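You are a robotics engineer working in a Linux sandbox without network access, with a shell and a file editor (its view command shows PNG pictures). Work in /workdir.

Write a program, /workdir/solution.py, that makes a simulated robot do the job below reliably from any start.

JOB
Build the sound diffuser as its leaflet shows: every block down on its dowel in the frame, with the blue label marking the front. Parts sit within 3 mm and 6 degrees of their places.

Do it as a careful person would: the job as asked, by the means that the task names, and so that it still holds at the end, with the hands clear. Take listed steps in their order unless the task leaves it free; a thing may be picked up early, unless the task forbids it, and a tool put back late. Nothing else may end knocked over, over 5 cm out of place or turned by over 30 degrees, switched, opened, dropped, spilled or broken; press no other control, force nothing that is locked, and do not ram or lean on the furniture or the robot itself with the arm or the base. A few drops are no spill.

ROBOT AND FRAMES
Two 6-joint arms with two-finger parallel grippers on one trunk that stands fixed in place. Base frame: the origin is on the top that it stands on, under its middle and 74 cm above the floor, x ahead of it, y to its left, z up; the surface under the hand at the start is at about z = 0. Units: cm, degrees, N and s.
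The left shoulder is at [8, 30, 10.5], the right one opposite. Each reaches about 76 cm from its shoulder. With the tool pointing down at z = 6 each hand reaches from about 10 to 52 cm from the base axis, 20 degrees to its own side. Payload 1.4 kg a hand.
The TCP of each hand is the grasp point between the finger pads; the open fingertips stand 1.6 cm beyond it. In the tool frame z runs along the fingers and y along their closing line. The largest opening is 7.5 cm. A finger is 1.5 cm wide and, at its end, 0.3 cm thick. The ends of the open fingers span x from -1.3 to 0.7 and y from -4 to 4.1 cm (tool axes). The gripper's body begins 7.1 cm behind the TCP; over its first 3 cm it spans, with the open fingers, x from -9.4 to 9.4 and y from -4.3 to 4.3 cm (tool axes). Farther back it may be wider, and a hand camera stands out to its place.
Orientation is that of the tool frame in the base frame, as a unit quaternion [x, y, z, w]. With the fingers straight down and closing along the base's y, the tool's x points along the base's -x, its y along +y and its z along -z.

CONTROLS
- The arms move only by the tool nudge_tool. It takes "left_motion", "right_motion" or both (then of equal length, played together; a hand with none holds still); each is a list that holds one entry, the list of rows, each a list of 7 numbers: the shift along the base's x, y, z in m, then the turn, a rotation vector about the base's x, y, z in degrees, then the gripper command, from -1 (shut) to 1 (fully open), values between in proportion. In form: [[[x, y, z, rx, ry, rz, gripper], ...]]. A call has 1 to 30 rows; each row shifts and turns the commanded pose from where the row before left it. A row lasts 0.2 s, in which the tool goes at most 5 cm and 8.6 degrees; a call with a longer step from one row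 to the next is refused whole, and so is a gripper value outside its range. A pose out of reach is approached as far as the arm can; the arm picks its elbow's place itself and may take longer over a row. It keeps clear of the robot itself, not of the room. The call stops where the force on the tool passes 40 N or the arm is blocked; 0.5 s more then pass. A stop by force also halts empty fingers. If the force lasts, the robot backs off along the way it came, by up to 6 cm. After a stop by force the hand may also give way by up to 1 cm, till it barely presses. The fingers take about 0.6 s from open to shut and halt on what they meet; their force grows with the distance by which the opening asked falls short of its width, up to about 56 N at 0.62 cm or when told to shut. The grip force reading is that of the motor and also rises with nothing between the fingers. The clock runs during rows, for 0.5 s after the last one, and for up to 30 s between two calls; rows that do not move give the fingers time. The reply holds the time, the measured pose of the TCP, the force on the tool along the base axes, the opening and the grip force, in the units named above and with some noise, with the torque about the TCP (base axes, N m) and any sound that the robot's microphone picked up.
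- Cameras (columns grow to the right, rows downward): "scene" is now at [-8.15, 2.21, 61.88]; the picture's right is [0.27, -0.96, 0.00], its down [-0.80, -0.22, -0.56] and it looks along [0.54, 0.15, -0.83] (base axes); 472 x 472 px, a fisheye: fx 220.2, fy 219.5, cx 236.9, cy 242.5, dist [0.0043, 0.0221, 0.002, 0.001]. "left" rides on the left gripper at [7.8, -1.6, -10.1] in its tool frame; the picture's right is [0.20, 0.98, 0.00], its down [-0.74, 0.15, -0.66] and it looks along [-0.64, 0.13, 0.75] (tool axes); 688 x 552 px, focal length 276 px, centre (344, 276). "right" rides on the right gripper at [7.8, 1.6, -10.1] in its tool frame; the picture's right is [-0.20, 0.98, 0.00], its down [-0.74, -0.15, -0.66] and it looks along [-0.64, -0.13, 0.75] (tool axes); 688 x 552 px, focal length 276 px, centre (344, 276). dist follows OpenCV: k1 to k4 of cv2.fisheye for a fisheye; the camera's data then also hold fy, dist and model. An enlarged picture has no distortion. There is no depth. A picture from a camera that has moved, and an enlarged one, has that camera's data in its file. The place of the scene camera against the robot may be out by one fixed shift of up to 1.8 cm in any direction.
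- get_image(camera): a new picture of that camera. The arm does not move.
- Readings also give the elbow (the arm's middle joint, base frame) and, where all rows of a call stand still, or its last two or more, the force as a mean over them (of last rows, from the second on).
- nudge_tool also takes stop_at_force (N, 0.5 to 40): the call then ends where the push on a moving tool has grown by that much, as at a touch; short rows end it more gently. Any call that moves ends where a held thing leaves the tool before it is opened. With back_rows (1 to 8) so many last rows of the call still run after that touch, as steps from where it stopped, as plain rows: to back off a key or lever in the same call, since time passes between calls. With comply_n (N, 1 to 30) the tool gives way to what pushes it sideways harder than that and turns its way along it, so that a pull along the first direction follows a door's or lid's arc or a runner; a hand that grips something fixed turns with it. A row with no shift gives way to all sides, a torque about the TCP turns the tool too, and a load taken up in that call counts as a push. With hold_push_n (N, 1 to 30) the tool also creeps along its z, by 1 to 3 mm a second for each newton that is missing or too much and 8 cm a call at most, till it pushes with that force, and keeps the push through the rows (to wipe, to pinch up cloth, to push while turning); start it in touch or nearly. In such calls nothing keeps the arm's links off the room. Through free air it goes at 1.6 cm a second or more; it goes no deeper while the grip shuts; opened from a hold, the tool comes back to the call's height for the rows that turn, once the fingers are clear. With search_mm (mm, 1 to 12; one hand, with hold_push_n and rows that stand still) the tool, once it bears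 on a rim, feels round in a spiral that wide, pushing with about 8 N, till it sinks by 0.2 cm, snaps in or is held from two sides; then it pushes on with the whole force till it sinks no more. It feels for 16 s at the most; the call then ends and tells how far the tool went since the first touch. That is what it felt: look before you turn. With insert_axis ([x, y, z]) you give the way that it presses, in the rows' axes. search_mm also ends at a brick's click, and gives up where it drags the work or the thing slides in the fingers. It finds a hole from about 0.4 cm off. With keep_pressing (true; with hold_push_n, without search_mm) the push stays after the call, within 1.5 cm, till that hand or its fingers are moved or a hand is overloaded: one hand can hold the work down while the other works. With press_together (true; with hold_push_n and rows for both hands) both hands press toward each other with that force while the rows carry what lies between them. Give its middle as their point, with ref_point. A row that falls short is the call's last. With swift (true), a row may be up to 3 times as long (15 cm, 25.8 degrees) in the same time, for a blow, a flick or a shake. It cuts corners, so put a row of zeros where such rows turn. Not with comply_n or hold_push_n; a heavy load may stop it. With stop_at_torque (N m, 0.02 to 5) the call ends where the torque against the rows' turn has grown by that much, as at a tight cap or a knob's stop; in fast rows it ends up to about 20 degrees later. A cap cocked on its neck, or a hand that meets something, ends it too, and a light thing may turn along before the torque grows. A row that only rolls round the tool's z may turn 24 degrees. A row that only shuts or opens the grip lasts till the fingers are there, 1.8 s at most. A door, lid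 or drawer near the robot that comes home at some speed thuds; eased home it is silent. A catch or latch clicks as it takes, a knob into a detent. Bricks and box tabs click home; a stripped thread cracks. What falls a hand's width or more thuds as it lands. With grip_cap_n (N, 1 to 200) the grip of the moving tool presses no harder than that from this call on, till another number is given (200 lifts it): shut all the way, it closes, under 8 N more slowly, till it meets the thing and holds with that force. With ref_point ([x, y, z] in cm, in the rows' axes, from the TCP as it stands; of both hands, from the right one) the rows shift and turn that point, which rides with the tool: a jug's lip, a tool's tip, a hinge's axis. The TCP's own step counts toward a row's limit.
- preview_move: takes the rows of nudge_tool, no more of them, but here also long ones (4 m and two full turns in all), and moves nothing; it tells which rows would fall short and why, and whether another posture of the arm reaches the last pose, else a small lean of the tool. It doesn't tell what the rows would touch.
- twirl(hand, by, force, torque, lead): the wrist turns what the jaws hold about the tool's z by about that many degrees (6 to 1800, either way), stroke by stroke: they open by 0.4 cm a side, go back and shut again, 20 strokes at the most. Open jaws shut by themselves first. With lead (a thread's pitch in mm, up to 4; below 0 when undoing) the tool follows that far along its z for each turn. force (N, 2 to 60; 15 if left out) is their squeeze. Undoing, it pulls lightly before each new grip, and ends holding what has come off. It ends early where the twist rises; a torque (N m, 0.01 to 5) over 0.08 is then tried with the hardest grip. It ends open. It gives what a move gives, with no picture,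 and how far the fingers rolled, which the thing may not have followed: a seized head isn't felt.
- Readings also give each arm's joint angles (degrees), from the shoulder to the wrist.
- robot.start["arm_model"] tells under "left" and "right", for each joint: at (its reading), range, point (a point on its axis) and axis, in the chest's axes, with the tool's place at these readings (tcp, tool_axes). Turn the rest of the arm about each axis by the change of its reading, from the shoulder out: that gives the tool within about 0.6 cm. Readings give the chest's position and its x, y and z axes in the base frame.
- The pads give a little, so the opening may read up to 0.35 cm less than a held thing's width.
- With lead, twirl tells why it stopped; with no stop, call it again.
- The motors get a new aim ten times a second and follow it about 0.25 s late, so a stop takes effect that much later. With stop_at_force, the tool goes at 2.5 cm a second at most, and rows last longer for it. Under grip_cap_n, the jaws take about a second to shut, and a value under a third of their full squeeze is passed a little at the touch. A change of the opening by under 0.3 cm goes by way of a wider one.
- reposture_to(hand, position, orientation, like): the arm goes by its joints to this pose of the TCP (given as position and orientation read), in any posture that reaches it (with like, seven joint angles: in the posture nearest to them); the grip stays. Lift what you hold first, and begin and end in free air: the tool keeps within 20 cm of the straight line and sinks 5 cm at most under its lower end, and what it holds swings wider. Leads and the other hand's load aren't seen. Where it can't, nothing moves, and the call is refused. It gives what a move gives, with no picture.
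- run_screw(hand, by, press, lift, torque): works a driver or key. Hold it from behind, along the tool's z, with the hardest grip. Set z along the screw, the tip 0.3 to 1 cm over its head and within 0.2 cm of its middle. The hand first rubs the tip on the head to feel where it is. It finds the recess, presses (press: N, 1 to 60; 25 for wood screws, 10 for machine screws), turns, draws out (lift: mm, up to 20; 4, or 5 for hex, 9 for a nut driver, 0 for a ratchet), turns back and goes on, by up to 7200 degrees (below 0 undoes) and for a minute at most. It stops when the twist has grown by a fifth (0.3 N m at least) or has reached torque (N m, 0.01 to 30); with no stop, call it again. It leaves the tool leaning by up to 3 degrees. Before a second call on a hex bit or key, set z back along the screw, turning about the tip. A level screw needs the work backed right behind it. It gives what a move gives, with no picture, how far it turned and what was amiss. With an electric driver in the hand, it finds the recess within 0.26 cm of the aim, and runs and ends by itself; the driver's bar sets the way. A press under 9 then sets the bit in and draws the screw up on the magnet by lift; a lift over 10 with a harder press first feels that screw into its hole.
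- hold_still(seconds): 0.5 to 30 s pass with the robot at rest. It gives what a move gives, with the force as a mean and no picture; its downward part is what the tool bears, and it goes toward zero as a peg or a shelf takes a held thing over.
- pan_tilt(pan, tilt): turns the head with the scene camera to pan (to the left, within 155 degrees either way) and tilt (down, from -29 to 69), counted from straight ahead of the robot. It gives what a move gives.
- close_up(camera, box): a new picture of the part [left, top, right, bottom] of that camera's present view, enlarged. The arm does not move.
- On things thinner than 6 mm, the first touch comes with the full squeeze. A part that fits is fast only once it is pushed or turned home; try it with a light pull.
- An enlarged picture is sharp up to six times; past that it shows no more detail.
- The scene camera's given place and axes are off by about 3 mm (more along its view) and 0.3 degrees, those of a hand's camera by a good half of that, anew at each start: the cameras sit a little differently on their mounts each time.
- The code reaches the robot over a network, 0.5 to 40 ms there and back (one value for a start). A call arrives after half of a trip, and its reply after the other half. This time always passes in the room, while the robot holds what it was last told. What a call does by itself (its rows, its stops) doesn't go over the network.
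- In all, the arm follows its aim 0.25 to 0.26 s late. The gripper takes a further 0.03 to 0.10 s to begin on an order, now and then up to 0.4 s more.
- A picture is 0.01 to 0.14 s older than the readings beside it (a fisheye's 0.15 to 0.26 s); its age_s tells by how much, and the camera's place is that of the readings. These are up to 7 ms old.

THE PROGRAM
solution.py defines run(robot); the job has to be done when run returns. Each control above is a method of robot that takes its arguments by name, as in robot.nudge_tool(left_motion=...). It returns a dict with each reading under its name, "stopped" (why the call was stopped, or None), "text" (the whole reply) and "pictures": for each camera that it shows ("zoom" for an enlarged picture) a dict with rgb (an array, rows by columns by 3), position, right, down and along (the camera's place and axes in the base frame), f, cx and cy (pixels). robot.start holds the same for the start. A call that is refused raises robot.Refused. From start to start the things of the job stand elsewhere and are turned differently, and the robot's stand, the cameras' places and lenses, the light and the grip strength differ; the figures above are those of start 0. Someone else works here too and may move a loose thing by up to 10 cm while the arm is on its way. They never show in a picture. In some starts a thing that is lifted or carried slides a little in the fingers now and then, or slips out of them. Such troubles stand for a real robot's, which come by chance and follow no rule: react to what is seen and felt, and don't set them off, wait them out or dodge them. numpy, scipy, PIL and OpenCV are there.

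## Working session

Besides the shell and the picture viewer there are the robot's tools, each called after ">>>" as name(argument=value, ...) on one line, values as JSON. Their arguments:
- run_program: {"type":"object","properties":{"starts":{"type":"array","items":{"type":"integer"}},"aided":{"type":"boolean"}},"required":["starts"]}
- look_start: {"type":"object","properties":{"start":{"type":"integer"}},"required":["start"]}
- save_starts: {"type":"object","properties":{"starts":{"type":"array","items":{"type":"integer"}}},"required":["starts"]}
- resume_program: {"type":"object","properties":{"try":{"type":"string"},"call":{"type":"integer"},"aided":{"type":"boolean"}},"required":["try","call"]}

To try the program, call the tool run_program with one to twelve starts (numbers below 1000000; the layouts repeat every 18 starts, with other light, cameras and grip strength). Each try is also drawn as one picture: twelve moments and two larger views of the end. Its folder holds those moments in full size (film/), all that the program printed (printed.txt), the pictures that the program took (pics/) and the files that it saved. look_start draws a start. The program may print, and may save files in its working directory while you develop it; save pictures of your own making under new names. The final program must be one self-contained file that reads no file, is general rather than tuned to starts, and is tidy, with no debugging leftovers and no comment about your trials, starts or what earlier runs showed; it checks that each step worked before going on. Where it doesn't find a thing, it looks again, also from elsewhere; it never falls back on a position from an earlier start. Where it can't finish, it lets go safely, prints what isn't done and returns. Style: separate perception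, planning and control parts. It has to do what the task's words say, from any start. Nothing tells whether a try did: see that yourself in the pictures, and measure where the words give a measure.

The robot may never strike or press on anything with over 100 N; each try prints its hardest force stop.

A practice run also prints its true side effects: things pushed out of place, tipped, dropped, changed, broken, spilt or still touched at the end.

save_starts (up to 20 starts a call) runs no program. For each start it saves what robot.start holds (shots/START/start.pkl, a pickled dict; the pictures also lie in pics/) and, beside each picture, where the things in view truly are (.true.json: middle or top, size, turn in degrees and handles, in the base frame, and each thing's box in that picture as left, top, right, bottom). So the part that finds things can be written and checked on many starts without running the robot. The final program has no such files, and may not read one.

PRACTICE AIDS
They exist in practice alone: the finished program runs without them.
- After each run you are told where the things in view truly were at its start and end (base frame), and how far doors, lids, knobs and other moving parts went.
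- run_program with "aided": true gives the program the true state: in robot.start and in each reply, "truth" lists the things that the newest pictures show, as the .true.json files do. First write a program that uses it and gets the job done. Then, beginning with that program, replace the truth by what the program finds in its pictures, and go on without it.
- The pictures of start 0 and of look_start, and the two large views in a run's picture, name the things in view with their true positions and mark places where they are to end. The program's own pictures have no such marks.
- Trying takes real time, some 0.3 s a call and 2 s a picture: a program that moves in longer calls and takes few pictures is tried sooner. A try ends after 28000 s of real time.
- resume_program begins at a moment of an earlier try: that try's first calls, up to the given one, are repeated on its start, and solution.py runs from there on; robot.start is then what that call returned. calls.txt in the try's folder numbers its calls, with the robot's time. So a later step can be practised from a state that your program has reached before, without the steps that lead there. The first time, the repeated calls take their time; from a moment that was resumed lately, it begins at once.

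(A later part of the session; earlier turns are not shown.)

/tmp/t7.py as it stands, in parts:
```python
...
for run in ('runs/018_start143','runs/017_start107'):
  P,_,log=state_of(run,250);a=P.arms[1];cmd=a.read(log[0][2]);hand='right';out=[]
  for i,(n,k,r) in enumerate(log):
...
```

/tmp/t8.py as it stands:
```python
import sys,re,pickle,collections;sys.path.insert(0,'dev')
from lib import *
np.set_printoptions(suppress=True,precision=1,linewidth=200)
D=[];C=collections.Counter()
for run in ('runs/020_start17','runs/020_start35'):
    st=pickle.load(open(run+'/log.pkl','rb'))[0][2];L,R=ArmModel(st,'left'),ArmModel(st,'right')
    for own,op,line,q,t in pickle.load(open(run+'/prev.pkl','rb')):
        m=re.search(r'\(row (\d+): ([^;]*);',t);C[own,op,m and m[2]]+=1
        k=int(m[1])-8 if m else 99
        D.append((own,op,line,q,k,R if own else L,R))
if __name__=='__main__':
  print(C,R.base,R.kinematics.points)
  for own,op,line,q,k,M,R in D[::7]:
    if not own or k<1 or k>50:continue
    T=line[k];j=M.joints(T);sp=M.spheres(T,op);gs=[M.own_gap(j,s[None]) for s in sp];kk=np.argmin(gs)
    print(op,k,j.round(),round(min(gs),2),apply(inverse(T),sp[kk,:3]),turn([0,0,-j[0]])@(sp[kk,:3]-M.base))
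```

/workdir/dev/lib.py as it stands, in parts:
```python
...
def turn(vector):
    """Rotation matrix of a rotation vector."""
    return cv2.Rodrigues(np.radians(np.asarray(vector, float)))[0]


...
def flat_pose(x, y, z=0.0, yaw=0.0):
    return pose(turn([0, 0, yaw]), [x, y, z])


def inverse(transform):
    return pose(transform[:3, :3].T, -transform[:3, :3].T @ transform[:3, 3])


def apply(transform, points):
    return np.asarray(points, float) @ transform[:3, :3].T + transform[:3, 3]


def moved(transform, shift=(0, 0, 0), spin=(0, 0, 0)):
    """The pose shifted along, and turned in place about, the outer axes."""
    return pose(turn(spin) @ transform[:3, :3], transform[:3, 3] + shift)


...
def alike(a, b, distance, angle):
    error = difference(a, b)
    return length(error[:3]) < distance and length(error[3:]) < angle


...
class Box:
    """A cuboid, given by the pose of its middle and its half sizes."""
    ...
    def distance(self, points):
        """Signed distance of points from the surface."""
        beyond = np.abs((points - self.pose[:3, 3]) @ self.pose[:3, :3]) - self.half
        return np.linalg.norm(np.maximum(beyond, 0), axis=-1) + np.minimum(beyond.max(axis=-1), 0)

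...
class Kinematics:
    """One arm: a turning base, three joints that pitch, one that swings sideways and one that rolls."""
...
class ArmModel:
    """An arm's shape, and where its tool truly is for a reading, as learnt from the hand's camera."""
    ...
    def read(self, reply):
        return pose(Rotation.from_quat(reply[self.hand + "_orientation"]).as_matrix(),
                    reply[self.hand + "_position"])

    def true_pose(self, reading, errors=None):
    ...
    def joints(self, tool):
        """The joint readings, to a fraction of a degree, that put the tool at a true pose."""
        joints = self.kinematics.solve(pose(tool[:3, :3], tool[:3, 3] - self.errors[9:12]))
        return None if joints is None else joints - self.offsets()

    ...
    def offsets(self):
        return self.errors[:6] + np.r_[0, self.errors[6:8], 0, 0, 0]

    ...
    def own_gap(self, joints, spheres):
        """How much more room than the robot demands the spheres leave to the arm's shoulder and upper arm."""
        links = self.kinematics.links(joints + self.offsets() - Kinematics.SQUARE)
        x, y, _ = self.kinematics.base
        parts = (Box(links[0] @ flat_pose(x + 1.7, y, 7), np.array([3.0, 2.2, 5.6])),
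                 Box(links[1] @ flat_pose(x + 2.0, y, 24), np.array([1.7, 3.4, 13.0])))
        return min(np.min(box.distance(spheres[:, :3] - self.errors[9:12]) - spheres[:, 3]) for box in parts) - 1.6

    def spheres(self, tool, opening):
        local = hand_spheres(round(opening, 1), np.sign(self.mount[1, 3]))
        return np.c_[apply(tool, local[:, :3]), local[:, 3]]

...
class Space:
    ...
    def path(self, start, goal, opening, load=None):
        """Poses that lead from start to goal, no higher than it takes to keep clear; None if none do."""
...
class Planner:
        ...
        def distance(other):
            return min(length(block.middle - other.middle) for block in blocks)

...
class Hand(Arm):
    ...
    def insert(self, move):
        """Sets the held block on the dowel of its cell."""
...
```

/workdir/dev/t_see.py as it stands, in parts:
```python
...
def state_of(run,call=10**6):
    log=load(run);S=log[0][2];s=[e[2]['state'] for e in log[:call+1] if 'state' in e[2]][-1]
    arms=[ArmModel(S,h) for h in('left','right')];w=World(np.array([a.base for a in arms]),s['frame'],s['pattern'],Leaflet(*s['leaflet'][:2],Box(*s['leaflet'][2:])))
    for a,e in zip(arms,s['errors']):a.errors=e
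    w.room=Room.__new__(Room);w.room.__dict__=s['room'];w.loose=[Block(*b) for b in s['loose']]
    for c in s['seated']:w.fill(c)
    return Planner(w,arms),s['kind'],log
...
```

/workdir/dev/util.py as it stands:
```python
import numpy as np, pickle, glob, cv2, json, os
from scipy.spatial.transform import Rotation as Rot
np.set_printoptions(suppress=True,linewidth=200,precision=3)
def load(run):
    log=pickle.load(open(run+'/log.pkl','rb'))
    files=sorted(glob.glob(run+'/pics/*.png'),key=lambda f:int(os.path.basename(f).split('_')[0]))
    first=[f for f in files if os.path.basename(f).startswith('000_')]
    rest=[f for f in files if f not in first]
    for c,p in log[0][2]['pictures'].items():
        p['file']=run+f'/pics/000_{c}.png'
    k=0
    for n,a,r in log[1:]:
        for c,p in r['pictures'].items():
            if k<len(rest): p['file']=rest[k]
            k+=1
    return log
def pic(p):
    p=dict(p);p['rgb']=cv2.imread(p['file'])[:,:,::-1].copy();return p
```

```bash
cd /workdir; sed -e 's/cmd=a.read(log\[0\]\[2\]);/print(a.errors);a.errors=0*a.errors;cmd=a.read(log[0][2]);/' /tmp/t7.py > /tmp/t7b.py; python3 /tmp/t7b.py | cut -c1-190; python3 - <<'E'
import sys;sys.path.insert(0,'/tmp')
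from t8 import *
for own,op,line,q,k,M,R in D:
    if not own or k>50:continue
    T=line[max(k,0)];j=M.joints(T);sp=M.spheres(T,op);gs=[M.own_gap(j,s[None]) for s in sp];kk=np.argmin(gs)
    if min(gs)>-.1:print(op,k,j.round(),round(min(gs),2),apply(inverse(T),sp[kk,:3]),turn([0,0,-j[0]])@(sp[kk,:3]-M.base),T[:3,3]-M.base,(sp[:,2]-sp[:,3]).min().round(1))
E
```

```text
[ 0.69  0.22  0.34  1.46  0.75 -3.75  0.12  0.03  0.03  0.11 -0.86  0.02  0.01 -0.05 -0.01]
282 1 of 3 [-73. -16. 134.  74.  83.  25.] op 6.0 gap 0.98 before [] [ 1.  -5.4 -4.6] [ 7.83 -1.22 11.95] ort by 0.5 cm and 1.0 degrees) end [ 0.14 -0.21  0.58]
291 1 of 3 [-73. -16. 134.  74.  83.  25.] op 6.0 gap 0.98 before [] [ 1.  -5.4 -4.6] [ 7.83 -1.22 11.95] ort by 0.5 cm and 1.0 degrees) end [-0.14 -0.13  0.56]
300 1 of 3 [-73. -16. 134.  74.  83.  25.] op 6.0 gap 0.98 before [] [ 1.  -5.4 -4.6] [ 7.83 -1.22 11.95] ort by 0.7 cm and 1.0 degrees) end [ 0.21 -0.4   0.59]
309 2 of 5 [-87. -13. 133.  77.  89.  33.] op 0.0 gap 2.22 before [2.94] [ 0.7 -4.3 -6.6] [ 9.04 -0.8  14.47] ort by 0.5 cm and 1.0 degrees) end [ 0.08 -0.06  0.52]
318 6 of 9 [-90.  -4. 131.  84.  95.  76.] op 0.0 gap 2.37 before [5.19 4.31 3.31] [ 0.7  -0.3   1.55] [8.8  3.23 5.55] ort by 1.0 cm and 4.0 degrees) end [ 0.28 -0.79  0.77]
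327 2 of 5 [-87. -13. 133.  77.  89.  33.] op 0.0 gap 2.23 before [2.94] [ 0.7 -4.3 -6.6] [ 9.04 -0.8  14.47] ort by 0.4 cm and 1.0 degrees) end [ 0.05 -0.09  0.37]
337 6 of 9 [-90.  -4. 131.  84.  95.  76.] op 0.0 gap 2.37 before [5.17 4.3  3.3 ] [ 0.7  -0.3   1.55] [8.79 3.23 5.55] ort by 1.2 cm and 4.0 degrees) end [-0.01 -1.1   0.71]
364 2 of 5 [-85.   2. 129.  85.  73. -62.] op 0.0 gap 1.64 before [2.54] [0.7  0.3  1.55] [8.19 1.03 5.69] ort by 1.1 cm and 4.0 degrees) end [ 0.23 -1.12  0.56]
366 1 of 1 [-85.  -1. 127.  86.  71. -61.] op 4.7 gap 0.87 before [] [0.7  2.65 1.55] [7.31 2.98 8.15] ort by 0.9 cm and 3.0 degrees) end [-0.06  0.73  0.58]
405 5 of 7 [-111.   -1.  132.   84.   73.  -63.] op 0.0 gap 0.4 before [3.06 1.77 0.86] [0.7  0.3  1.55] [6.95 1.09 5.38] ort by 0.5 cm and 2.0 degrees) end [-0.07 -0.81  1.06]
407 1 of 1 [-112.   -4.  130.   86.   70.  -60.] op 4.7 gap -0.14 before [] [0.7  2.65 1.55] [6.03 3.28 8.22] ort by 0.6 cm and 3.0 degrees) end [0.24 0.55 0.47]
431 9 of 20 [-40.   0. 140.  73.  86. -73.] op 0.0 gap 0.62 before [0.48 0.54 0.58] [-0.1   0.3   1.55] [ 7.07 -2.89  1.24] ort by 0.3 cm and 0.0 degrees) end [ 0.52  0.67 -0.08]
435 1 of 30 [-38.  -4. 135.  81.  84. -70.] op 4.7 gap -1.57 before [] [0.7  2.65 1.55] [ 4.98 -2.02  5.65] ort by 0.5 cm and 2.0 degrees) end [-0.05  0.15 -0.35]
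463 9 of 12 [-123.   -3.  130.   84.   95.   76.] op 0.0 gap 2.4 before [5.13 4.33 3.34] [ 0.7  -0.3   1.55] [8.84 3.19 5.5 ] ort by 0.8 cm and 3.0 degrees) end [-0.42 -0.66  0.68]
478 9 of 18 [-55.  -1. 139.  68. 111.  59.] op 0.0 gap 1.62 before [1.84 1.75 1.68] [ 0.7 -4.3 -6.6] [ 8.82 -1.59  9.81] ort by 0.4 cm and 0.0 degrees) end [0.45 0.44 0.03]
488 6 of 8 [-125.  -23.  138.   70.   86.   29.] op 6.0 gap 0.61 before [2.04 1.15 0.79] [ 1.  -5.4 -4.6] [ 7.46 -1.17 11.17] ort by 0.8 cm and 1.0 degrees) end [-0.07 -0.19  1.02]
515 1 of 4 [-57. -13. 133.  82. 108.  70.] op 0.0 gap 1.39 before [] [ 0.7 -4.3 -6.6] [ 8.06  0.11 14.57] ort by 0.8 cm and 3.0 degrees) end [-0.12 -0.72  0.54]
524 1 of 4 [-51.  -5. 132.  84.  83. -68.] op 0.0 gap 1.08 before [] [0.7  0.3  1.55] [ 7.62 -2.39  5.78] ort by 0.7 cm and 3.0 degrees) end [ 0.71 -0.89  0.4 ]
533 13 of 15 [-139.   -2.  131.   84.   96.   76.] op 0.0 gap 1.71 before [4.1  3.11 2.18] [ 0.7  -0.3   1.55] [8.16 3.02 5.23] ort by 0.4 cm and 1.0 degrees) end [-0.18 -0.4   0.39]
[(253, 0.58), (275, 0.5), (367, 0.55), (379, 0.2), (380, 0.1), (381, 0.15), (406, -0.34), (408, -0.24), (418, -1.3), (419, -0.46), (420, -0.46), (421, 0.06), (429, 0.57), (430, 0.57), (431, 
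[ 0.34  0.2   0.09  1.78  0.73 -3.51  0.13 -0.01  0.06  1.15 -0.75  0.07 -0.03  0.05 -0.02]
324 3 of 6 [ 58.  -5. 130.  75.  82.  19.] op 6.0 gap 2.25 before [3.28 2.69] [  8.5    1.75 -11.  ] [ 8.3   6.57 20.2 ] ort by 0.8 cm and 2.0 degrees) end [0.05 0.13 0.55]
347 1 of 4 [ 54. -23. 136.  71.  85.  31.] op 6.0 gap 0.79 before [] [ 1.  -5.4 -4.6] [ 7.64 -0.85 11.73] ort by 0.6 cm and 0.0 degrees) end [0.13 0.2  0.45]
[(274, 0.28), (275, 0.39), (293, 0.42)]
0.0 20 [ 71. -12. 141.  70.  84. -57.] 0.39 [ 0.7  4.3 -6.6] [ 7.6 -1.  10.9] [4.9 8.  3.3] 1.5
0.0 6 [ 75.   2. 140.  72.  96. -57.] 0.81 [ 0.7  4.3 -6.6] [ 7.9 -2.9 10.5] [7.2 6.1 3. ] 1.3
0.0 15 [ 71.  -1. 137.  74.  85. -73.] 1.63 [0.7 0.3 1.5] [ 8.  -3.2  2. ] [5.5 7.9 3.1] 1.4
0.0 13 [ -68.    7.  134.   85.   71. -114.] 0.9 [-0.1  0.3  1.6] [7.5 2.  2.3] [ 4.7 -7.5  3.1] 1.3
0.0 8 [ 55.  -4. 139.  74.  74. -77.] 1.27 [ 0.7  4.3 -6.6] [ 8.5 -1.1 10.5] [4.9 7.9 2.8] 1.0
0.0 18 [ 76. -24. 140.  77.  86. -84.] 0.09 [-0.7  4.3 -6.6] [ 7.2 -2.4 13. ] [5.3 8.7 5.5] 3.7
0.0 11 [-46.  11. 136.  77.  81. -82.] 0.01 [0.7 0.3 1.6] [ 6.5 -2.2  0.9] [ 4.2 -6.9  1.8] 0.3
0.0 8 [ 68. -11. 143.  69.  85. -64.] 0.21 [ 0.7  4.3 -6.6] [ 7.4 -1.7 10.2] [5.6 7.4 2.5] 0.7
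0.0 4 [ 67.   7. 135.  75.  80. -80.] 1.6 [0.7 0.3 1.6] [ 8.1 -1.7  0.9] [4.8 8.2 2. ] 0.3
6.0 17 [-65.   6. 139.  66.  74.  20.] -0.07 [ 0.7 -3.5  0.7] [6.2 3.2 2.1] [ 9.  -5.2  2.5] 0.5
6.0 0 [-56.  11. 125.  81.  92.  18.] 1.8 [  8.5   1.8 -11. ] [11.   5.3 19.5] [ 6.5 -8.4  6.3] 3.1
6.0 10 [ 54.   2. 132.  79.  79. -85.] 0.99 [0.7 3.3 1.5] [ 7.5 -1.2  4.1] [7.5 8.4 3.7] 0.2
6.0 2 [-30.  -2. 134.  72. 110.  43.] 2.33 [ 0.7 -3.   0.7] [ 8.  -4.9  5.4] [ 7.4 -7.8  4.4] 1.1
6.0 7 [-56.  13. 124.  78.  99.  34.] 2.93 [ 0.7 -3.3  1.6] [ 9.4 -2.8  5.1] [  6.6 -10.1   4.6] 1.7
6.0 1 [-86.   8. 134.  70.  77.  50.] 2.06 [ 1.  -5.4 -4.6] [8.8 3.3 9. ] [  7.7 -10.2   3.2] 0.4
6.0 19 [-85.   8. 133.  68.  72.   4.] 0.35 [  8.5   1.8 -11. ] [ 8.9  4.3 17. ] [  6.4 -10.5   3.2] 0.8
6.0 5 [-52.   9. 128.  73.  97.  19.] 1.66 [  8.5   1.8 -11. ] [10.1  5.2 16.7] [ 6.6 -9.3  4. ] 1.5
6.0 18 [-26.  -2. 135.  74. 109.  51.] 0.77 [ 0.7 -3.3  1.6] [ 6.6 -4.   4.8] [ 7.8 -6.2  4.3] 1.0
0.0 16 [ 72. -29. 150.  62.  89. -84.] 0.57 [-0.7  4.3 -6.6] [ 7.7 -3.   9. ] [7.4 9.7 2.1] 0.3
0.0 21 [-53.  15. 126.  82.  93.   3.] 0.31 [  8.5   1.8 -11. ] [10.7  2.1 19.8] [ 5.3 -8.   6.1] 2.6
0.0 18 [-44.   3. 138.  78.  82. -89.] 0.54 [0.7 0.3 1.5] [ 7.1 -2.4  1.4] [ 4.6 -7.2  2.5] 0.8
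0.0 19 [ 89. -20. 148.  62.  96. -62.] 0.11 [ 0.7  4.3 -6.6] [ 6.9 -3.6  9.1] [5.8 9.8 2.1] 0.3
0.0 10 [ 56.  -9. 142.  72.  83. -78.] 0.14 [ 0.7  4.3 -6.6] [ 7.3 -2.8 10.4] [6.6 5.6 2.5] 0.8
0.0 19 [ 56.  10. 137.  75.  81. -78.] 0.03 [0.7 0.3 1.6] [ 6.5 -2.2  0.8] [5.9 5.5 1.7] 0.1
6.0 12 [ 67.  -3. 140.  70. 100. -72.] 0.86 [-1.5  5.4 -4.6] [ 7.6 -3.1  8.7] [10.2  6.5  3. ] 0.1
6.0 6 [ 73.  14. 122.  82. 104.   7.] 1.16 [  8.5   1.8 -11. ] [11.3  1.8 19.6] [ 6.7 10.1  6.6] 2.9
6.0 3 [ 75.   7. 136.  69. 102. -48.] 1.35 [ 1.   5.4 -4.6] [ 8.1 -2.8  8.5] [9.1 8.  2.7] 0.2
6.0 0 [-69.   9. 130.  72.  93.  45.] 1.96 [ 0.7 -3.3  1.6] [8.5 0.3 3.2] [  6.2 -10.1   2.9] 0.0
6.0 11 [ 63.  -7. 133.  69.  87. -39.] 1.65 [  8.5   1.8 -11. ] [ 7.8 -6.4 17.1] [7.4 9.9 4.5] 2.1
6.0 7 [ 66.  11. 125.  80.  83. -68.] 2.64 [0.7 3.3 1.5] [ 9.2 -1.2  5.2] [ 6.9 10.9  4.4] 1.0
6.0 11 [-52. -20. 145.  61.  91.  34.] 0.34 [ 1.  -5.4 -4.6] [ 7.2 -1.8  7.6] [ 8.1 -7.   2.6] 0.5
6.0 8 [ 65.  -5. 132.  74.  81. -72.] 2.57 [ 1.   5.4 -4.6] [ 9.4 -1.6 10.6] [ 7.  10.8  4.3] 1.4
6.0 15 [ 61.   8. 128.  84.  83. -78.] 0.32 [0.7 3.3 1.6] [ 6.9 -1.9  6. ] [6.9 8.1 5. ] 1.5
6.0 5 [-44.  -5. 136.  71. 107.  64.] 1.41 [ 0.7 -3.3  1.6] [ 7.9 -2.5  3.4] [ 7.4 -8.8  3.3] 0.2
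6.0 19 [ 58.  -9. 139.  73.  84. -87.] 0.61 [-0.1  3.3  1.5] [ 7.2 -2.3  3. ] [8.1 7.7 3.1] 0.1
6.0 0 [-65.   0. 135.  65.  92.  26.] 2.21 [  8.5   1.8 -11. ] [ 8.8  7.  15. ] [ 6.  -9.9  2.5] 0.2
6.0 2 [-59. -12. 139.  64.  92.  32.] 1.7 [ 1.  -5.4 -4.6] [ 8.6 -2.1  8.8] [ 7.4 -8.7  3.4] 1.2
6.0 14 [-48.  10. 128.  79. 103.  63.] 1.39 [ 0.7 -3.3  1.6] [ 7.9 -1.2  4.9] [ 7.7 -8.3  4.1] 0.6
6.0 8 [-65. -11. 137.  71.  94.  77.] 1.3 [ 1.  -5.4 -4.6] [8.  3.1 9.9] [ 7.7 -9.5  3.8] 1.1
6.0 11 [ 62. -24. 144.  70.  87. -89.] -0.03 [-1.5  5.4 -4.6] [ 6.8 -2.2  9.2] [8.5 8.3 3.7] 1.3
```

```bash
cd /workdir; cat > /tmp/t9.py <<'E'
import sys;sys.path.insert(0,'/tmp')
from t8 import *
from scipy.optimize import least_squares
rows=[]
for run in ('runs/020_start17','runs/020_start35'):rows+=[x[-1] for x in pickle.load(open(run+'/prev.pkl','rb'))]
X=[(M.spheres(line[k],op)-np.r_[R.base,0],M.spheres(line[k-1],op)-np.r_[R.base,0],line[k],op) for (own,op,line,q,k,M,R),t in zip(D,rows) if not own and 0<k<50 and 'body' in t]
def res(p,use_r=1):
    b=Box(flat_pose(0,0,0),p[:3]);return np.array([np.mean([np.min(b.distance(s[:,:3])-use_r*s[:,3]) for s in x[:2]]) for x in X])-p[3]
for ur in (0,1):
  r=least_squares(res,[4,10,6,1],args=(ur,),loss='soft_l1',f_scale=.3);print(len(X),r.x.round(2).tolist(),np.sort(r.fun))
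E
python3 /tmp/t9.py
```

```text
37 [6.17, 12.9, 9.13, -2.59] [-0.9 -0.8 -0.6 -0.5 -0.4 -0.3 -0.3 -0.3 -0.3 -0.3 -0.2 -0.2 -0.2 -0.2 -0.1 -0.1 -0.1 -0.   0.   0.   0.   0.1  0.1  0.1  0.1  0.2  0.2  0.2  0.3  0.3  0.4  0.5  0.6  0.6  0.8  0.9  0.9]
37 [3.8, 11.38, 6.19, -0.75] [-1.1 -0.5 -0.4 -0.4 -0.4 -0.4 -0.4 -0.4 -0.3 -0.2 -0.1 -0.1 -0.1 -0.1 -0.1 -0.1 -0.1 -0.1 -0.   0.   0.1  0.1  0.1  0.1  0.1  0.2  0.2  0.3  0.3  0.3  0.3  0.3  0.3  0.4  0.4  0.6  0.9]
```

```bash
cd /workdir; cat > /tmp/t10.py <<'E'
import sys;sys.path.insert(0,'/tmp')
from t8 import *
from t_see import state_of
def gaps(M,R,T,op,own=True):
    sp=M.spheres(T,op);P=sp[:,:3]-R.base;j=M.joints(T) if own else R.parked
    links=R.kinematics.links(j+R.offsets()-Kinematics.SQUARE);x,y,_=R.kinematics.base
    B=[Box(flat_pose(x,y,0),np.array([3.6,10.4,6.0])),Box(links[0] @ flat_pose(x + 1.7, y, 7), np.array([3.0, 2.2, 5.6])),Box(links[1] @ flat_pose(x + 2.0, y, 24), np.array([1.7, 3.4, 13.0]))]
    G=[b.distance(sp[:,:3]-R.errors[9:12])-sp[:,3] for b in B];k=[g.argmin() for g in G]
    return np.array([g.min() for g in G]),[apply(inverse(T),sp[i,:3]) for i in k],[apply(inverse(b.pose),sp[i,:3]-R.errors[9:12]) for b,i in zip(B,k)]
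if __name__=='__main__':
  rows=[]
  for run in ('runs/020_start17','runs/020_start35'):rows+=[x[-1] for x in pickle.load(open(run+'/prev.pkl','rb'))]
  out=[];acc=[]
  for (own,op,line,q,k,M,R),t in zip(D,rows):
    if k>0:acc.append(np.r_[own,gaps(M,R,line[min(k-1,21)],op,own)[0]])
    if 0<k<50:
        g,a,b=gaps(M,R,line[k],op,own);i=np.argmin(g-[0,.8,1.3]);out.append((own,i,round(g[i],1),op,'body' in t,g,a[i],b[i]))
  for o in sorted(out,key=lambda o:o[:3])[::2]:print(*o)
  acc=np.array(acc)
  for own in (0,1):print(np.sort(acc[acc[:,0]==own,1:],axis=0)[:30:3].T)
  for run in ('runs/018_start143','runs/017_start107'):
    P,_,log=state_of(run,250);a=P.arms[1];cmd=a.read(log[0][2]);z=ArmModel(log[0][2],'right')
    for i,(n,k,r) in enumerate(log):
      if n=='nudge_tool' and 'right_motion' in k:
        txt=next((v for kk,v in r.items() if 'out of reach' in kk),None);bad=[int(x) for x in re.findall(r'\d+',txt.split('(')[0])] if txt else []
        for m,row in enumerate(k['right_motion'][0]):
            cmd=moved(cmd,100*np.array(row[:3]),row[3:6]);op=(row[6]+1)*3.75
            if m+1 in bad:print(i,m+1,gaps(z,z,cmd,op)[0],gaps(a,a,a.true_pose(cmd),op)[0],txt[-23:]);break
        if r['stopped']:print('  stop',gaps(z,z,a.read(r),op),gaps(a,a,a.true_pose(a.read(r)),op)[0],r['stopped'][:80])
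        if txt or r['stopped']:cmd=a.read(r)
        elif np.abs(np.array(r['right_joint angles'])[Kinematics.JOINTS]-a.parked).max()<5 and not alike(cmd,a.read(r),1.5,4):cmd=a.read(r)
E
python3 /tmp/t10.py
```

```text
0 0 -1.0 0.0 True [-0.99  1.26  1.04] [ 0.87 -1.43 -2.72] [3.06 9.54 5.29]
0 0 -0.9 0.0 True [-0.93  4.85  3.65] [-1.7  -0.62 -0.12] [2.97 9.8  3.4 ]
0 0 -0.9 0.0 True [-0.92  3.03  3.08] [  8.5   -1.75 -11.  ] [3.46 9.91 7.48]
0 0 -0.7 0.0 True [-0.72  3.46  2.19] [-2.5  -0.79 -0.96] [3.24 9.96 5.41]
0 0 -0.6 0.0 True [-0.55  5.46  2.76] [-0.1  -0.3   1.55] [ 2.63 10.07  5.7 ]
0 0 -0.6 0.0 True [-0.65  5.45  2.75] [ 0.7  -0.3   1.55] [-0.91  8.57  5.6 ]
0 0 -0.5 0.0 True [-0.53  5.41  4.24] [-3.3  -0.95 -1.8 ] [ 2.8  10.26  5.87]
0 0 -0.5 0.0 True [-0.47  3.95  5.18] [ 0.87  1.43 -2.72] [3.58 9.93 5.36]
0 0 -0.5 6.0 True [-0.47  5.78  3.37] [-0.1   3.    1.55] [ 3.32 10.18  3.63]
0 0 -0.4 0.0 True [-0.39  1.12  4.37] [ 0.7   1.43 -6.6 ] [ 4.1  10.51  5.11]
0 0 -0.3 6.0 True [-0.34  3.29  1.18] [-0.1   3.    1.55] [-2.93 10.31  5.16]
0 0 -0.3 6.0 True [-0.3   3.91  3.86] [0.7  3.   1.55] [-3.55 10.35  3.95]
0 0 -0.2 0.0 True [-0.25  6.7   4.28] [-0.1   0.3   1.55] [ 0.85 10.23  6.  ]
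0 0 -0.2 6.0 True [-0.2   4.97  3.77] [ 0.75  3.62 -0.12] [ 3.73 10.35  5.18]
0 0 -0.1 0.0 True [-0.06  4.45  2.61] [ 0.75 -0.62 -0.12] [ 3.87 10.13  5.43]
0 0 0.0 6.0 True [0.01 4.01 2.47] [-1.7  -3.63 -0.12] [3.69 8.67 6.32]
0 0 0.1 6.0 False [0.05 3.01 1.49] [ 0.7  -3.    1.55] [1.19 6.   6.3 ]
0 0 0.3 0.0 True [0.26 4.26 3.02] [-3.3  -0.95 -1.8 ] [ 1.03 11.06  5.59]
0 0 0.4 6.0 True [0.36 4.76 3.51] [-4.72 -4.43 -2.72] [-1.07 10.69  6.76]
0 0 0.6 6.0 False [0.61 2.63 2.01] [ 0.7  -3.3   1.55] [4.23 4.46 6.59]
0 1 0.5 6.0 False [2.49 0.5  1.66] [ 0.75 -3.   -0.13] [3.49 0.9  6.26]
0 1 1.0 6.0 False [3.26 1.02 2.75] [ 0.8 -3.  -1.8] [4.28 2.65 6.  ]
0 2 0.0 6.0 False [3.55 3.07 0.03] [-9.4 -5.4 -5. ] [2.21 3.92 0.32]
0 2 0.3 0.0 False [0.85 1.79 0.34] [-2.16 -4.3  -6.6 ] [-1.96  4.61 -3.38]
0 2 0.4 6.0 False [4.32 1.64 0.44] [-0.1  -3.3   1.55] [ -1.63   4.09 -10.67]
0 2 0.5 6.0 True [0.04 4.7  0.53] [-9.4  5.4 -5. ] [ 0.14  4.63 -1.61]
0 2 0.6 6.0 True [-0.13  5.17  0.64] [-9.4 -5.4 -5. ] [-1.23  4.74 -3.27]
0 2 0.8 0.0 False [2.91 1.74 0.81] [-1.7  -0.63 -0.12] [  2.03   4.35 -13.52]
0 2 1.0 0.0 False [3.88 2.16 1.04] [ 0.7  -0.3   1.55] [ -2.15   4.61 -11.2 ]
0 2 1.0 6.0 False [3.15 2.23 1.03] [-0.1  -3.3   1.55] [  1.23   4.68 -11.54]
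0 2 1.1 0.0 False [0.74 3.16 1.07] [-9.4 -2.4 -5. ] [ 0.93  5.17 -3.1 ]
0 2 1.3 0.0 False [2.45 3.42 1.32] [-9.3 -4.3 -6.6] [ 2.46  5.49 -0.8 ]
0 2 1.3 6.0 False [1.17 2.22 1.27] [-9.4 -3.  -5. ] [  0.63   5.31 -13.48]
0 2 1.5 6.0 False [2.41 3.09 1.54] [-4.72 -4.43 -2.72] [ 2.38  5.27 -9.01]
0 2 1.7 0.0 False [3.43 2.94 1.74] [-0.1  -0.3   1.55] [ -1.27   5.39 -12.57]
0 2 1.7 0.0 False [1.48 2.14 1.7 ] [-9.4 -2.4 -5. ] [ 1.55  5.8  -2.23]
0 2 1.8 0.0 False [3.29 2.06 1.84] [ 0.73 -0.46  0.71] [  1.01   4.99 -14.4 ]
0 2 1.9 0.0 False [2.05 2.64 1.88] [-0.1  -0.3   1.55] [ -2.95   5.12 -12.19]
0 2 2.0 0.0 False [2.53 3.11 2.  ] [-0.1  -0.3   1.55] [ -2.35   5.56 -12.65]
0 2 2.1 6.0 False [2.48 3.25 2.08] [-0.1  -3.3   1.55] [ -2.09   5.7  -12.79]
0 2 2.2 6.0 False [1.6  2.85 2.17] [-0.1   3.    1.55] [  0.47   5.65 -13.87]
0 2 2.2 6.0 False [2.3  1.76 2.22] [-1.7  -3.63 -0.12] [  1.69   5.55 -14.35]
0 2 2.3 0.0 False [2.19 2.88 2.25] [-1.7   0.62 -0.12] [ -1.21   5.97 -13.15]
0 2 2.4 6.0 False [2.15 3.57 2.39] [-0.9  -3.46  0.71] [ -1.39   6.08 -12.6 ]
0 2 2.5 0.0 False [1.72 3.41 2.49] [-0.1   0.3   1.55] [ -1.79   5.86 -14.19]
0 2 2.6 6.0 False [2.9  3.6  2.62] [-0.9   3.    0.71] [  0.67   6.25 -13.56]
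1 0 -1.1 0.0 True [-1.09  2.41  3.33] [-4.72  1.43 -2.72] [2.96 9.65 4.08]
1 0 -1.1 6.0 True [-1.08  4.04  1.95] [ 0.75 -3.63 -0.12] [ 2.85 -9.42  2.81]
1 0 -1.0 0.0 True [-0.99  1.99  3.15] [-2.5   0.79 -0.96] [2.97 9.76 4.19]
1 0 -1.0 0.0 True [-1.01  0.54  1.64] [-5.   -1.92 -3.68] [ 3.09 -9.11  5.04]
1 0 -1.0 0.0 True [-1.01  1.32  2.88] [-2.62  1.92 -3.68] [2.01 9.89 5.03]
1 0 -0.9 0.0 True [-0.88  1.81  3.1 ] [-3.3   0.95 -1.8 ] [3.12 9.86 4.23]
1 0 -0.9 6.0 True [-0.94  3.66  4.75] [-2.49 -4.43 -2.72] [ 2.44 -9.91  5.45]
1 0 -0.9 6.0 True [-0.86  2.95  4.41] [-3.81  4.92 -3.68] [ 2.63 10.04  5.28]
1 0 -0.8 0.0 True [-0.78  3.23  4.32] [-3.3   0.95 -1.8 ] [ 2.79 10.02  4.87]
1 0 -0.7 0.0 True [-0.7   1.35  2.82] [-3.6  -1.43 -2.72] [ 3.35 -9.34  5.35]
1 0 -0.6 0.0 True [-0.6   2.87  3.95] [-2.5   0.79 -0.96] [3.36 9.68 4.36]
1 0 -0.6 0.0 True [-0.57  2.17  3.7 ] [-3.81  1.92 -3.68] [3.25 9.68 5.94]
1 0 -0.6 6.0 True [-0.65  5.08  2.76] [0.72 3.46 0.71] [3.24 9.98 5.64]
1 0 -0.5 6.0 True [-0.45  1.01  2.77] [-0.09 -3.46  0.71] [ 3.43 -9.25  5.72]
1 0 -0.5 6.0 True [-0.51  2.46  3.73] [-6.18  3.   -3.68] [3.59 9.62 5.6 ]
1 0 -0.4 6.0 True [-0.44  4.17  5.23] [-1.7   3.63 -0.12] [3.48 9.72 5.88]
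1 0 -0.3 6.0 True [-0.31  3.3   4.08] [-1.25 -3.95 -1.8 ] [  3.69 -10.22   5.5 ]
1 0 -0.2 6.0 True [-0.17  1.16  3.48] [-4.72  4.43 -2.72] [3.83 7.24 6.17]
1 0 -0.2 6.0 True [-0.19  1.94  3.43] [ 0.87 -4.43 -2.72] [ 3.86 -6.69  5.66]
1 0 -0.1 6.0 True [-0.1   3.93  4.34] [ 0.7  -3.3   1.55] [ 3.75 -8.44  4.81]
1 0 -0.1 6.0 True [-0.15  4.28  3.25] [-0.9   3.46  0.71] [ 3.74 10.05  4.4 ]
1 0 -0.0 6.0 True [-0.04  4.24  6.55] [-0.9   3.46  0.71] [3.84 9.4  5.75]
1 0 0.0 6.0 True [0.05 1.57 3.13] [-3.3   3.95 -1.8 ] [3.95 6.72 6.28]
1 0 0.2 6.0 True [0.25 2.37 3.53] [ 0.7  -3.3   1.55] [ 4.1  -6.53  4.81]
1 0 0.2 6.0 True [0.2  2.21 3.82] [-3.3   3.95 -1.8 ] [3.84 7.19 6.55]
1 0 0.4 6.0 True [0.4  1.23 4.37] [-0.1   3.3   1.55] [4.25 5.68 5.36]
1 0 0.5 6.0 True [0.45 2.59 4.79] [-1.7   3.62 -0.13] [4.38 7.43 5.98]
1 1 -0.3 0.0 True [ 3.2  -0.32  1.4 ] [ 0.7  4.3 -6.6] [ 3.58 -1.99  2.61]
1 1 -0.2 0.0 True [-0.72 -0.18  3.32] [ 0.7  -0.3   1.55] [ 3.07  1.88 -4.37]
1 1 0.1 0.0 True [2.87 0.07 1.91] [-0.73  4.3  -8.5 ] [ 3.97 -2.12  4.21]
1 1 0.2 0.0 True [1.59 0.17 1.76] [-0.1  -0.3   1.55] [3.18 2.58 0.09]
1 1 0.3 0.0 True [-0.16  0.26  1.96] [ 0.7 -4.3 -6.6] [4.16 2.05 3.07]
1 1 0.3 6.0 True [2.71 0.29 1.78] [ 0.93 -4.92 -3.68] [3.7  2.57 5.59]
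1 1 0.3 6.0 True [1.61 0.29 1.19] [-0.16 -5.4  -6.42] [3.83 2.64 5.93]
1 1 0.4 0.0 True [1.32 0.43 1.82] [ 0.7  -0.3   1.55] [ 3.42  2.74 -0.08]
1 1 0.4 0.0 True [0.54 0.41 2.24] [ 0.7 -4.3 -8.5] [4.31 1.7  3.48]
1 1 0.4 6.0 True [0.25 0.42 2.63] [-0.1   3.3   1.55] [ 3.67 -2.18 -0.75]
1 1 0.5 6.0 True [1.14 0.46 1.25] [ 0.93 -4.92 -3.68] [3.93 2.45 5.67]
1 1 0.6 6.0 True [2.14 0.6  2.54] [ 0.7  -3.3   1.55] [3.85 1.53 0.56]
1 1 0.7 6.0 True [3.28 0.67 1.74] [-0.16 -5.4  -6.42] [4.27 2.72 5.03]
1 1 0.7 0.0 True [1.08 0.66 2.79] [ 0.7  -0.3   1.55] [3.91 0.7  0.69]
1 1 0.7 6.0 True [0.27 0.68 2.17] [-1.31 -5.4  -6.24] [4.34 2.55 4.88]
1 1 0.7 6.0 True [3.99 0.75 2.4 ] [ 0.87  4.43 -2.72] [ 3.78 -0.72  6.51]
1 1 0.8 0.0 True [3.08 0.82 2.65] [ 0.7 -4.3 -6.6] [4.72 2.07 2.08]
1 1 0.8 6.0 True [2.65 0.75 2.01] [-5.14 -5.4  -4.6 ] [ 4.3  -1.38  3.47]
1 1 0.8 6.0 True [1.33 0.79 2.75] [ 1.  -5.4 -6.6] [ 4.49 -0.14  3.94]
1 1 1.1 6.0 True [2.56 1.1  2.63] [ 0.7  -3.3   1.55] [4.35 1.49 1.51]
1 2 0.4 6.0 True [-0.64  2.31  0.39] [  8.5    1.75 -11.  ] [ 4.47 -3.7  -7.06]
1 2 0.9 6.0 True [0.03 1.44 0.93] [  8.5    1.75 -11.  ] [ 4.   -5.8  -6.62]
1 2 1.0 0.0 True [-0.1   2.32  0.97] [  8.5    1.75 -11.  ] [ 5.07  1.75 -7.14]
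1 2 1.7 6.0 True [3.73 1.42 1.66] [  8.5    1.75 -11.  ] [ 5.55  4.7  -1.35]
[[-0.92 -0.84 -0.62 -0.53 -0.43 -0.36 -0.34 -0.22 -0.15 -0.11]
 [-0.64  1.04  1.13  1.21  1.28  1.36  1.39  1.56  1.6   1.7 ]
 [-0.7  -0.29  0.01  0.15  0.2   0.27  0.4   0.53  0.56  0.72]]
[[-1.59 -1.05 -0.97 -0.92 -0.87 -0.83 -0.79 -0.76 -0.74 -0.63]
 [-0.79 -0.72 -0.62 -0.55 -0.32 -0.3  -0.28 -0.23 -0.12 -0.07]
 [ 0.02  0.18  0.28  0.34  0.39  0.44  0.52  0.55  0.62  0.63]]
282 1 [-0.49  2.58  3.81] [-0.4   1.96  2.76] 0.5 cm and 1.0 degrees)
291 1 [-0.49  2.58  3.81] [-0.4   1.96  2.76] 0.5 cm and 1.0 degrees)
300 1 [-0.49  2.58  3.81] [-0.4   1.96  2.76] 0.7 cm and 1.0 degrees)
309 2 [-0.46  3.82  4.97] [-0.28  2.86  3.89] 0.5 cm and 1.0 degrees)
318 6 [-1.05  3.98  5.33] [-0.65  2.89  4.71] 1.0 cm and 4.0 degrees)
327 2 [-0.46  3.83  4.97] [-0.28  2.86  3.89] 0.4 cm and 1.0 degrees)
337 6 [-1.05  3.97  5.33] [-0.65  2.88  4.71] 1.2 cm and 4.0 degrees)
364 2 [-1.    3.24  5.41] [-0.84  2.74  5.06] 1.1 cm and 4.0 degrees)
366 1 [-0.16  2.47  4.1 ] [-0.63  1.82  3.57] 0.9 cm and 3.0 degrees)
405 5 [-1.28  2.    4.26] [-1.12  1.49  3.92] 0.5 cm and 2.0 degrees)
407 1 [-1.05  1.46  2.93] [-1.17  0.69  2.4 ] 0.6 cm and 3.0 degrees)
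  stop (array([-0.51,  1.64,  4.74]), [array([-0.1 , -0.3 ,  1.55]), array([ 0.7 , -0.3 ,  1.55]), array([ 0.7, -4.3, -6.6])], [array([ 3.34, -6.44,  2.74]), array([ 4.89, -1.25, -4.19]), array([  7.34,  -0.35, -11.24])]) [-1.25  0.82  4.24] stopped in row 8 (right hand): the arm was blocked (hand on the robot's body); t
431 9 [-0.91  2.22  3.57] [-1.42  1.84  3.31] 0.3 cm and 0.0 degrees)
435 1 [-0.76  0.03  2.3 ] [-0.58 -0.23  1.98] 0.5 cm and 2.0 degrees)
463 9 [-1.01  4.    5.45] [-0.7   2.92  4.83] 0.8 cm and 3.0 degrees)
478 9 [-1.46  3.22  4.37] [-2.24  2.28  3.77] 0.4 cm and 0.0 degrees)
488 6 [-0.    2.21  3.56] [-0.05  1.75  2.95] 0.8 cm and 1.0 degrees)
515 1 [-0.56  2.99  4.2 ] [-0.58  2.39  3.69] 0.8 cm and 3.0 degrees)
524 1 [-0.76  2.68  4.44] [-0.63  2.26  4.19] 0.7 cm and 3.0 degrees)
533 13 [0.29 3.31 4.99] [-0.32  2.25  4.38] 0.4 cm and 1.0 degrees)
324 3 [-0.07  4.27  3.85] [0.01 3.6  2.97] 0.8 cm and 2.0 degrees)
347 1 [-0.02  2.39  3.72] [-0.06  1.9   3.24] 0.6 cm and 0.0 degrees)
```

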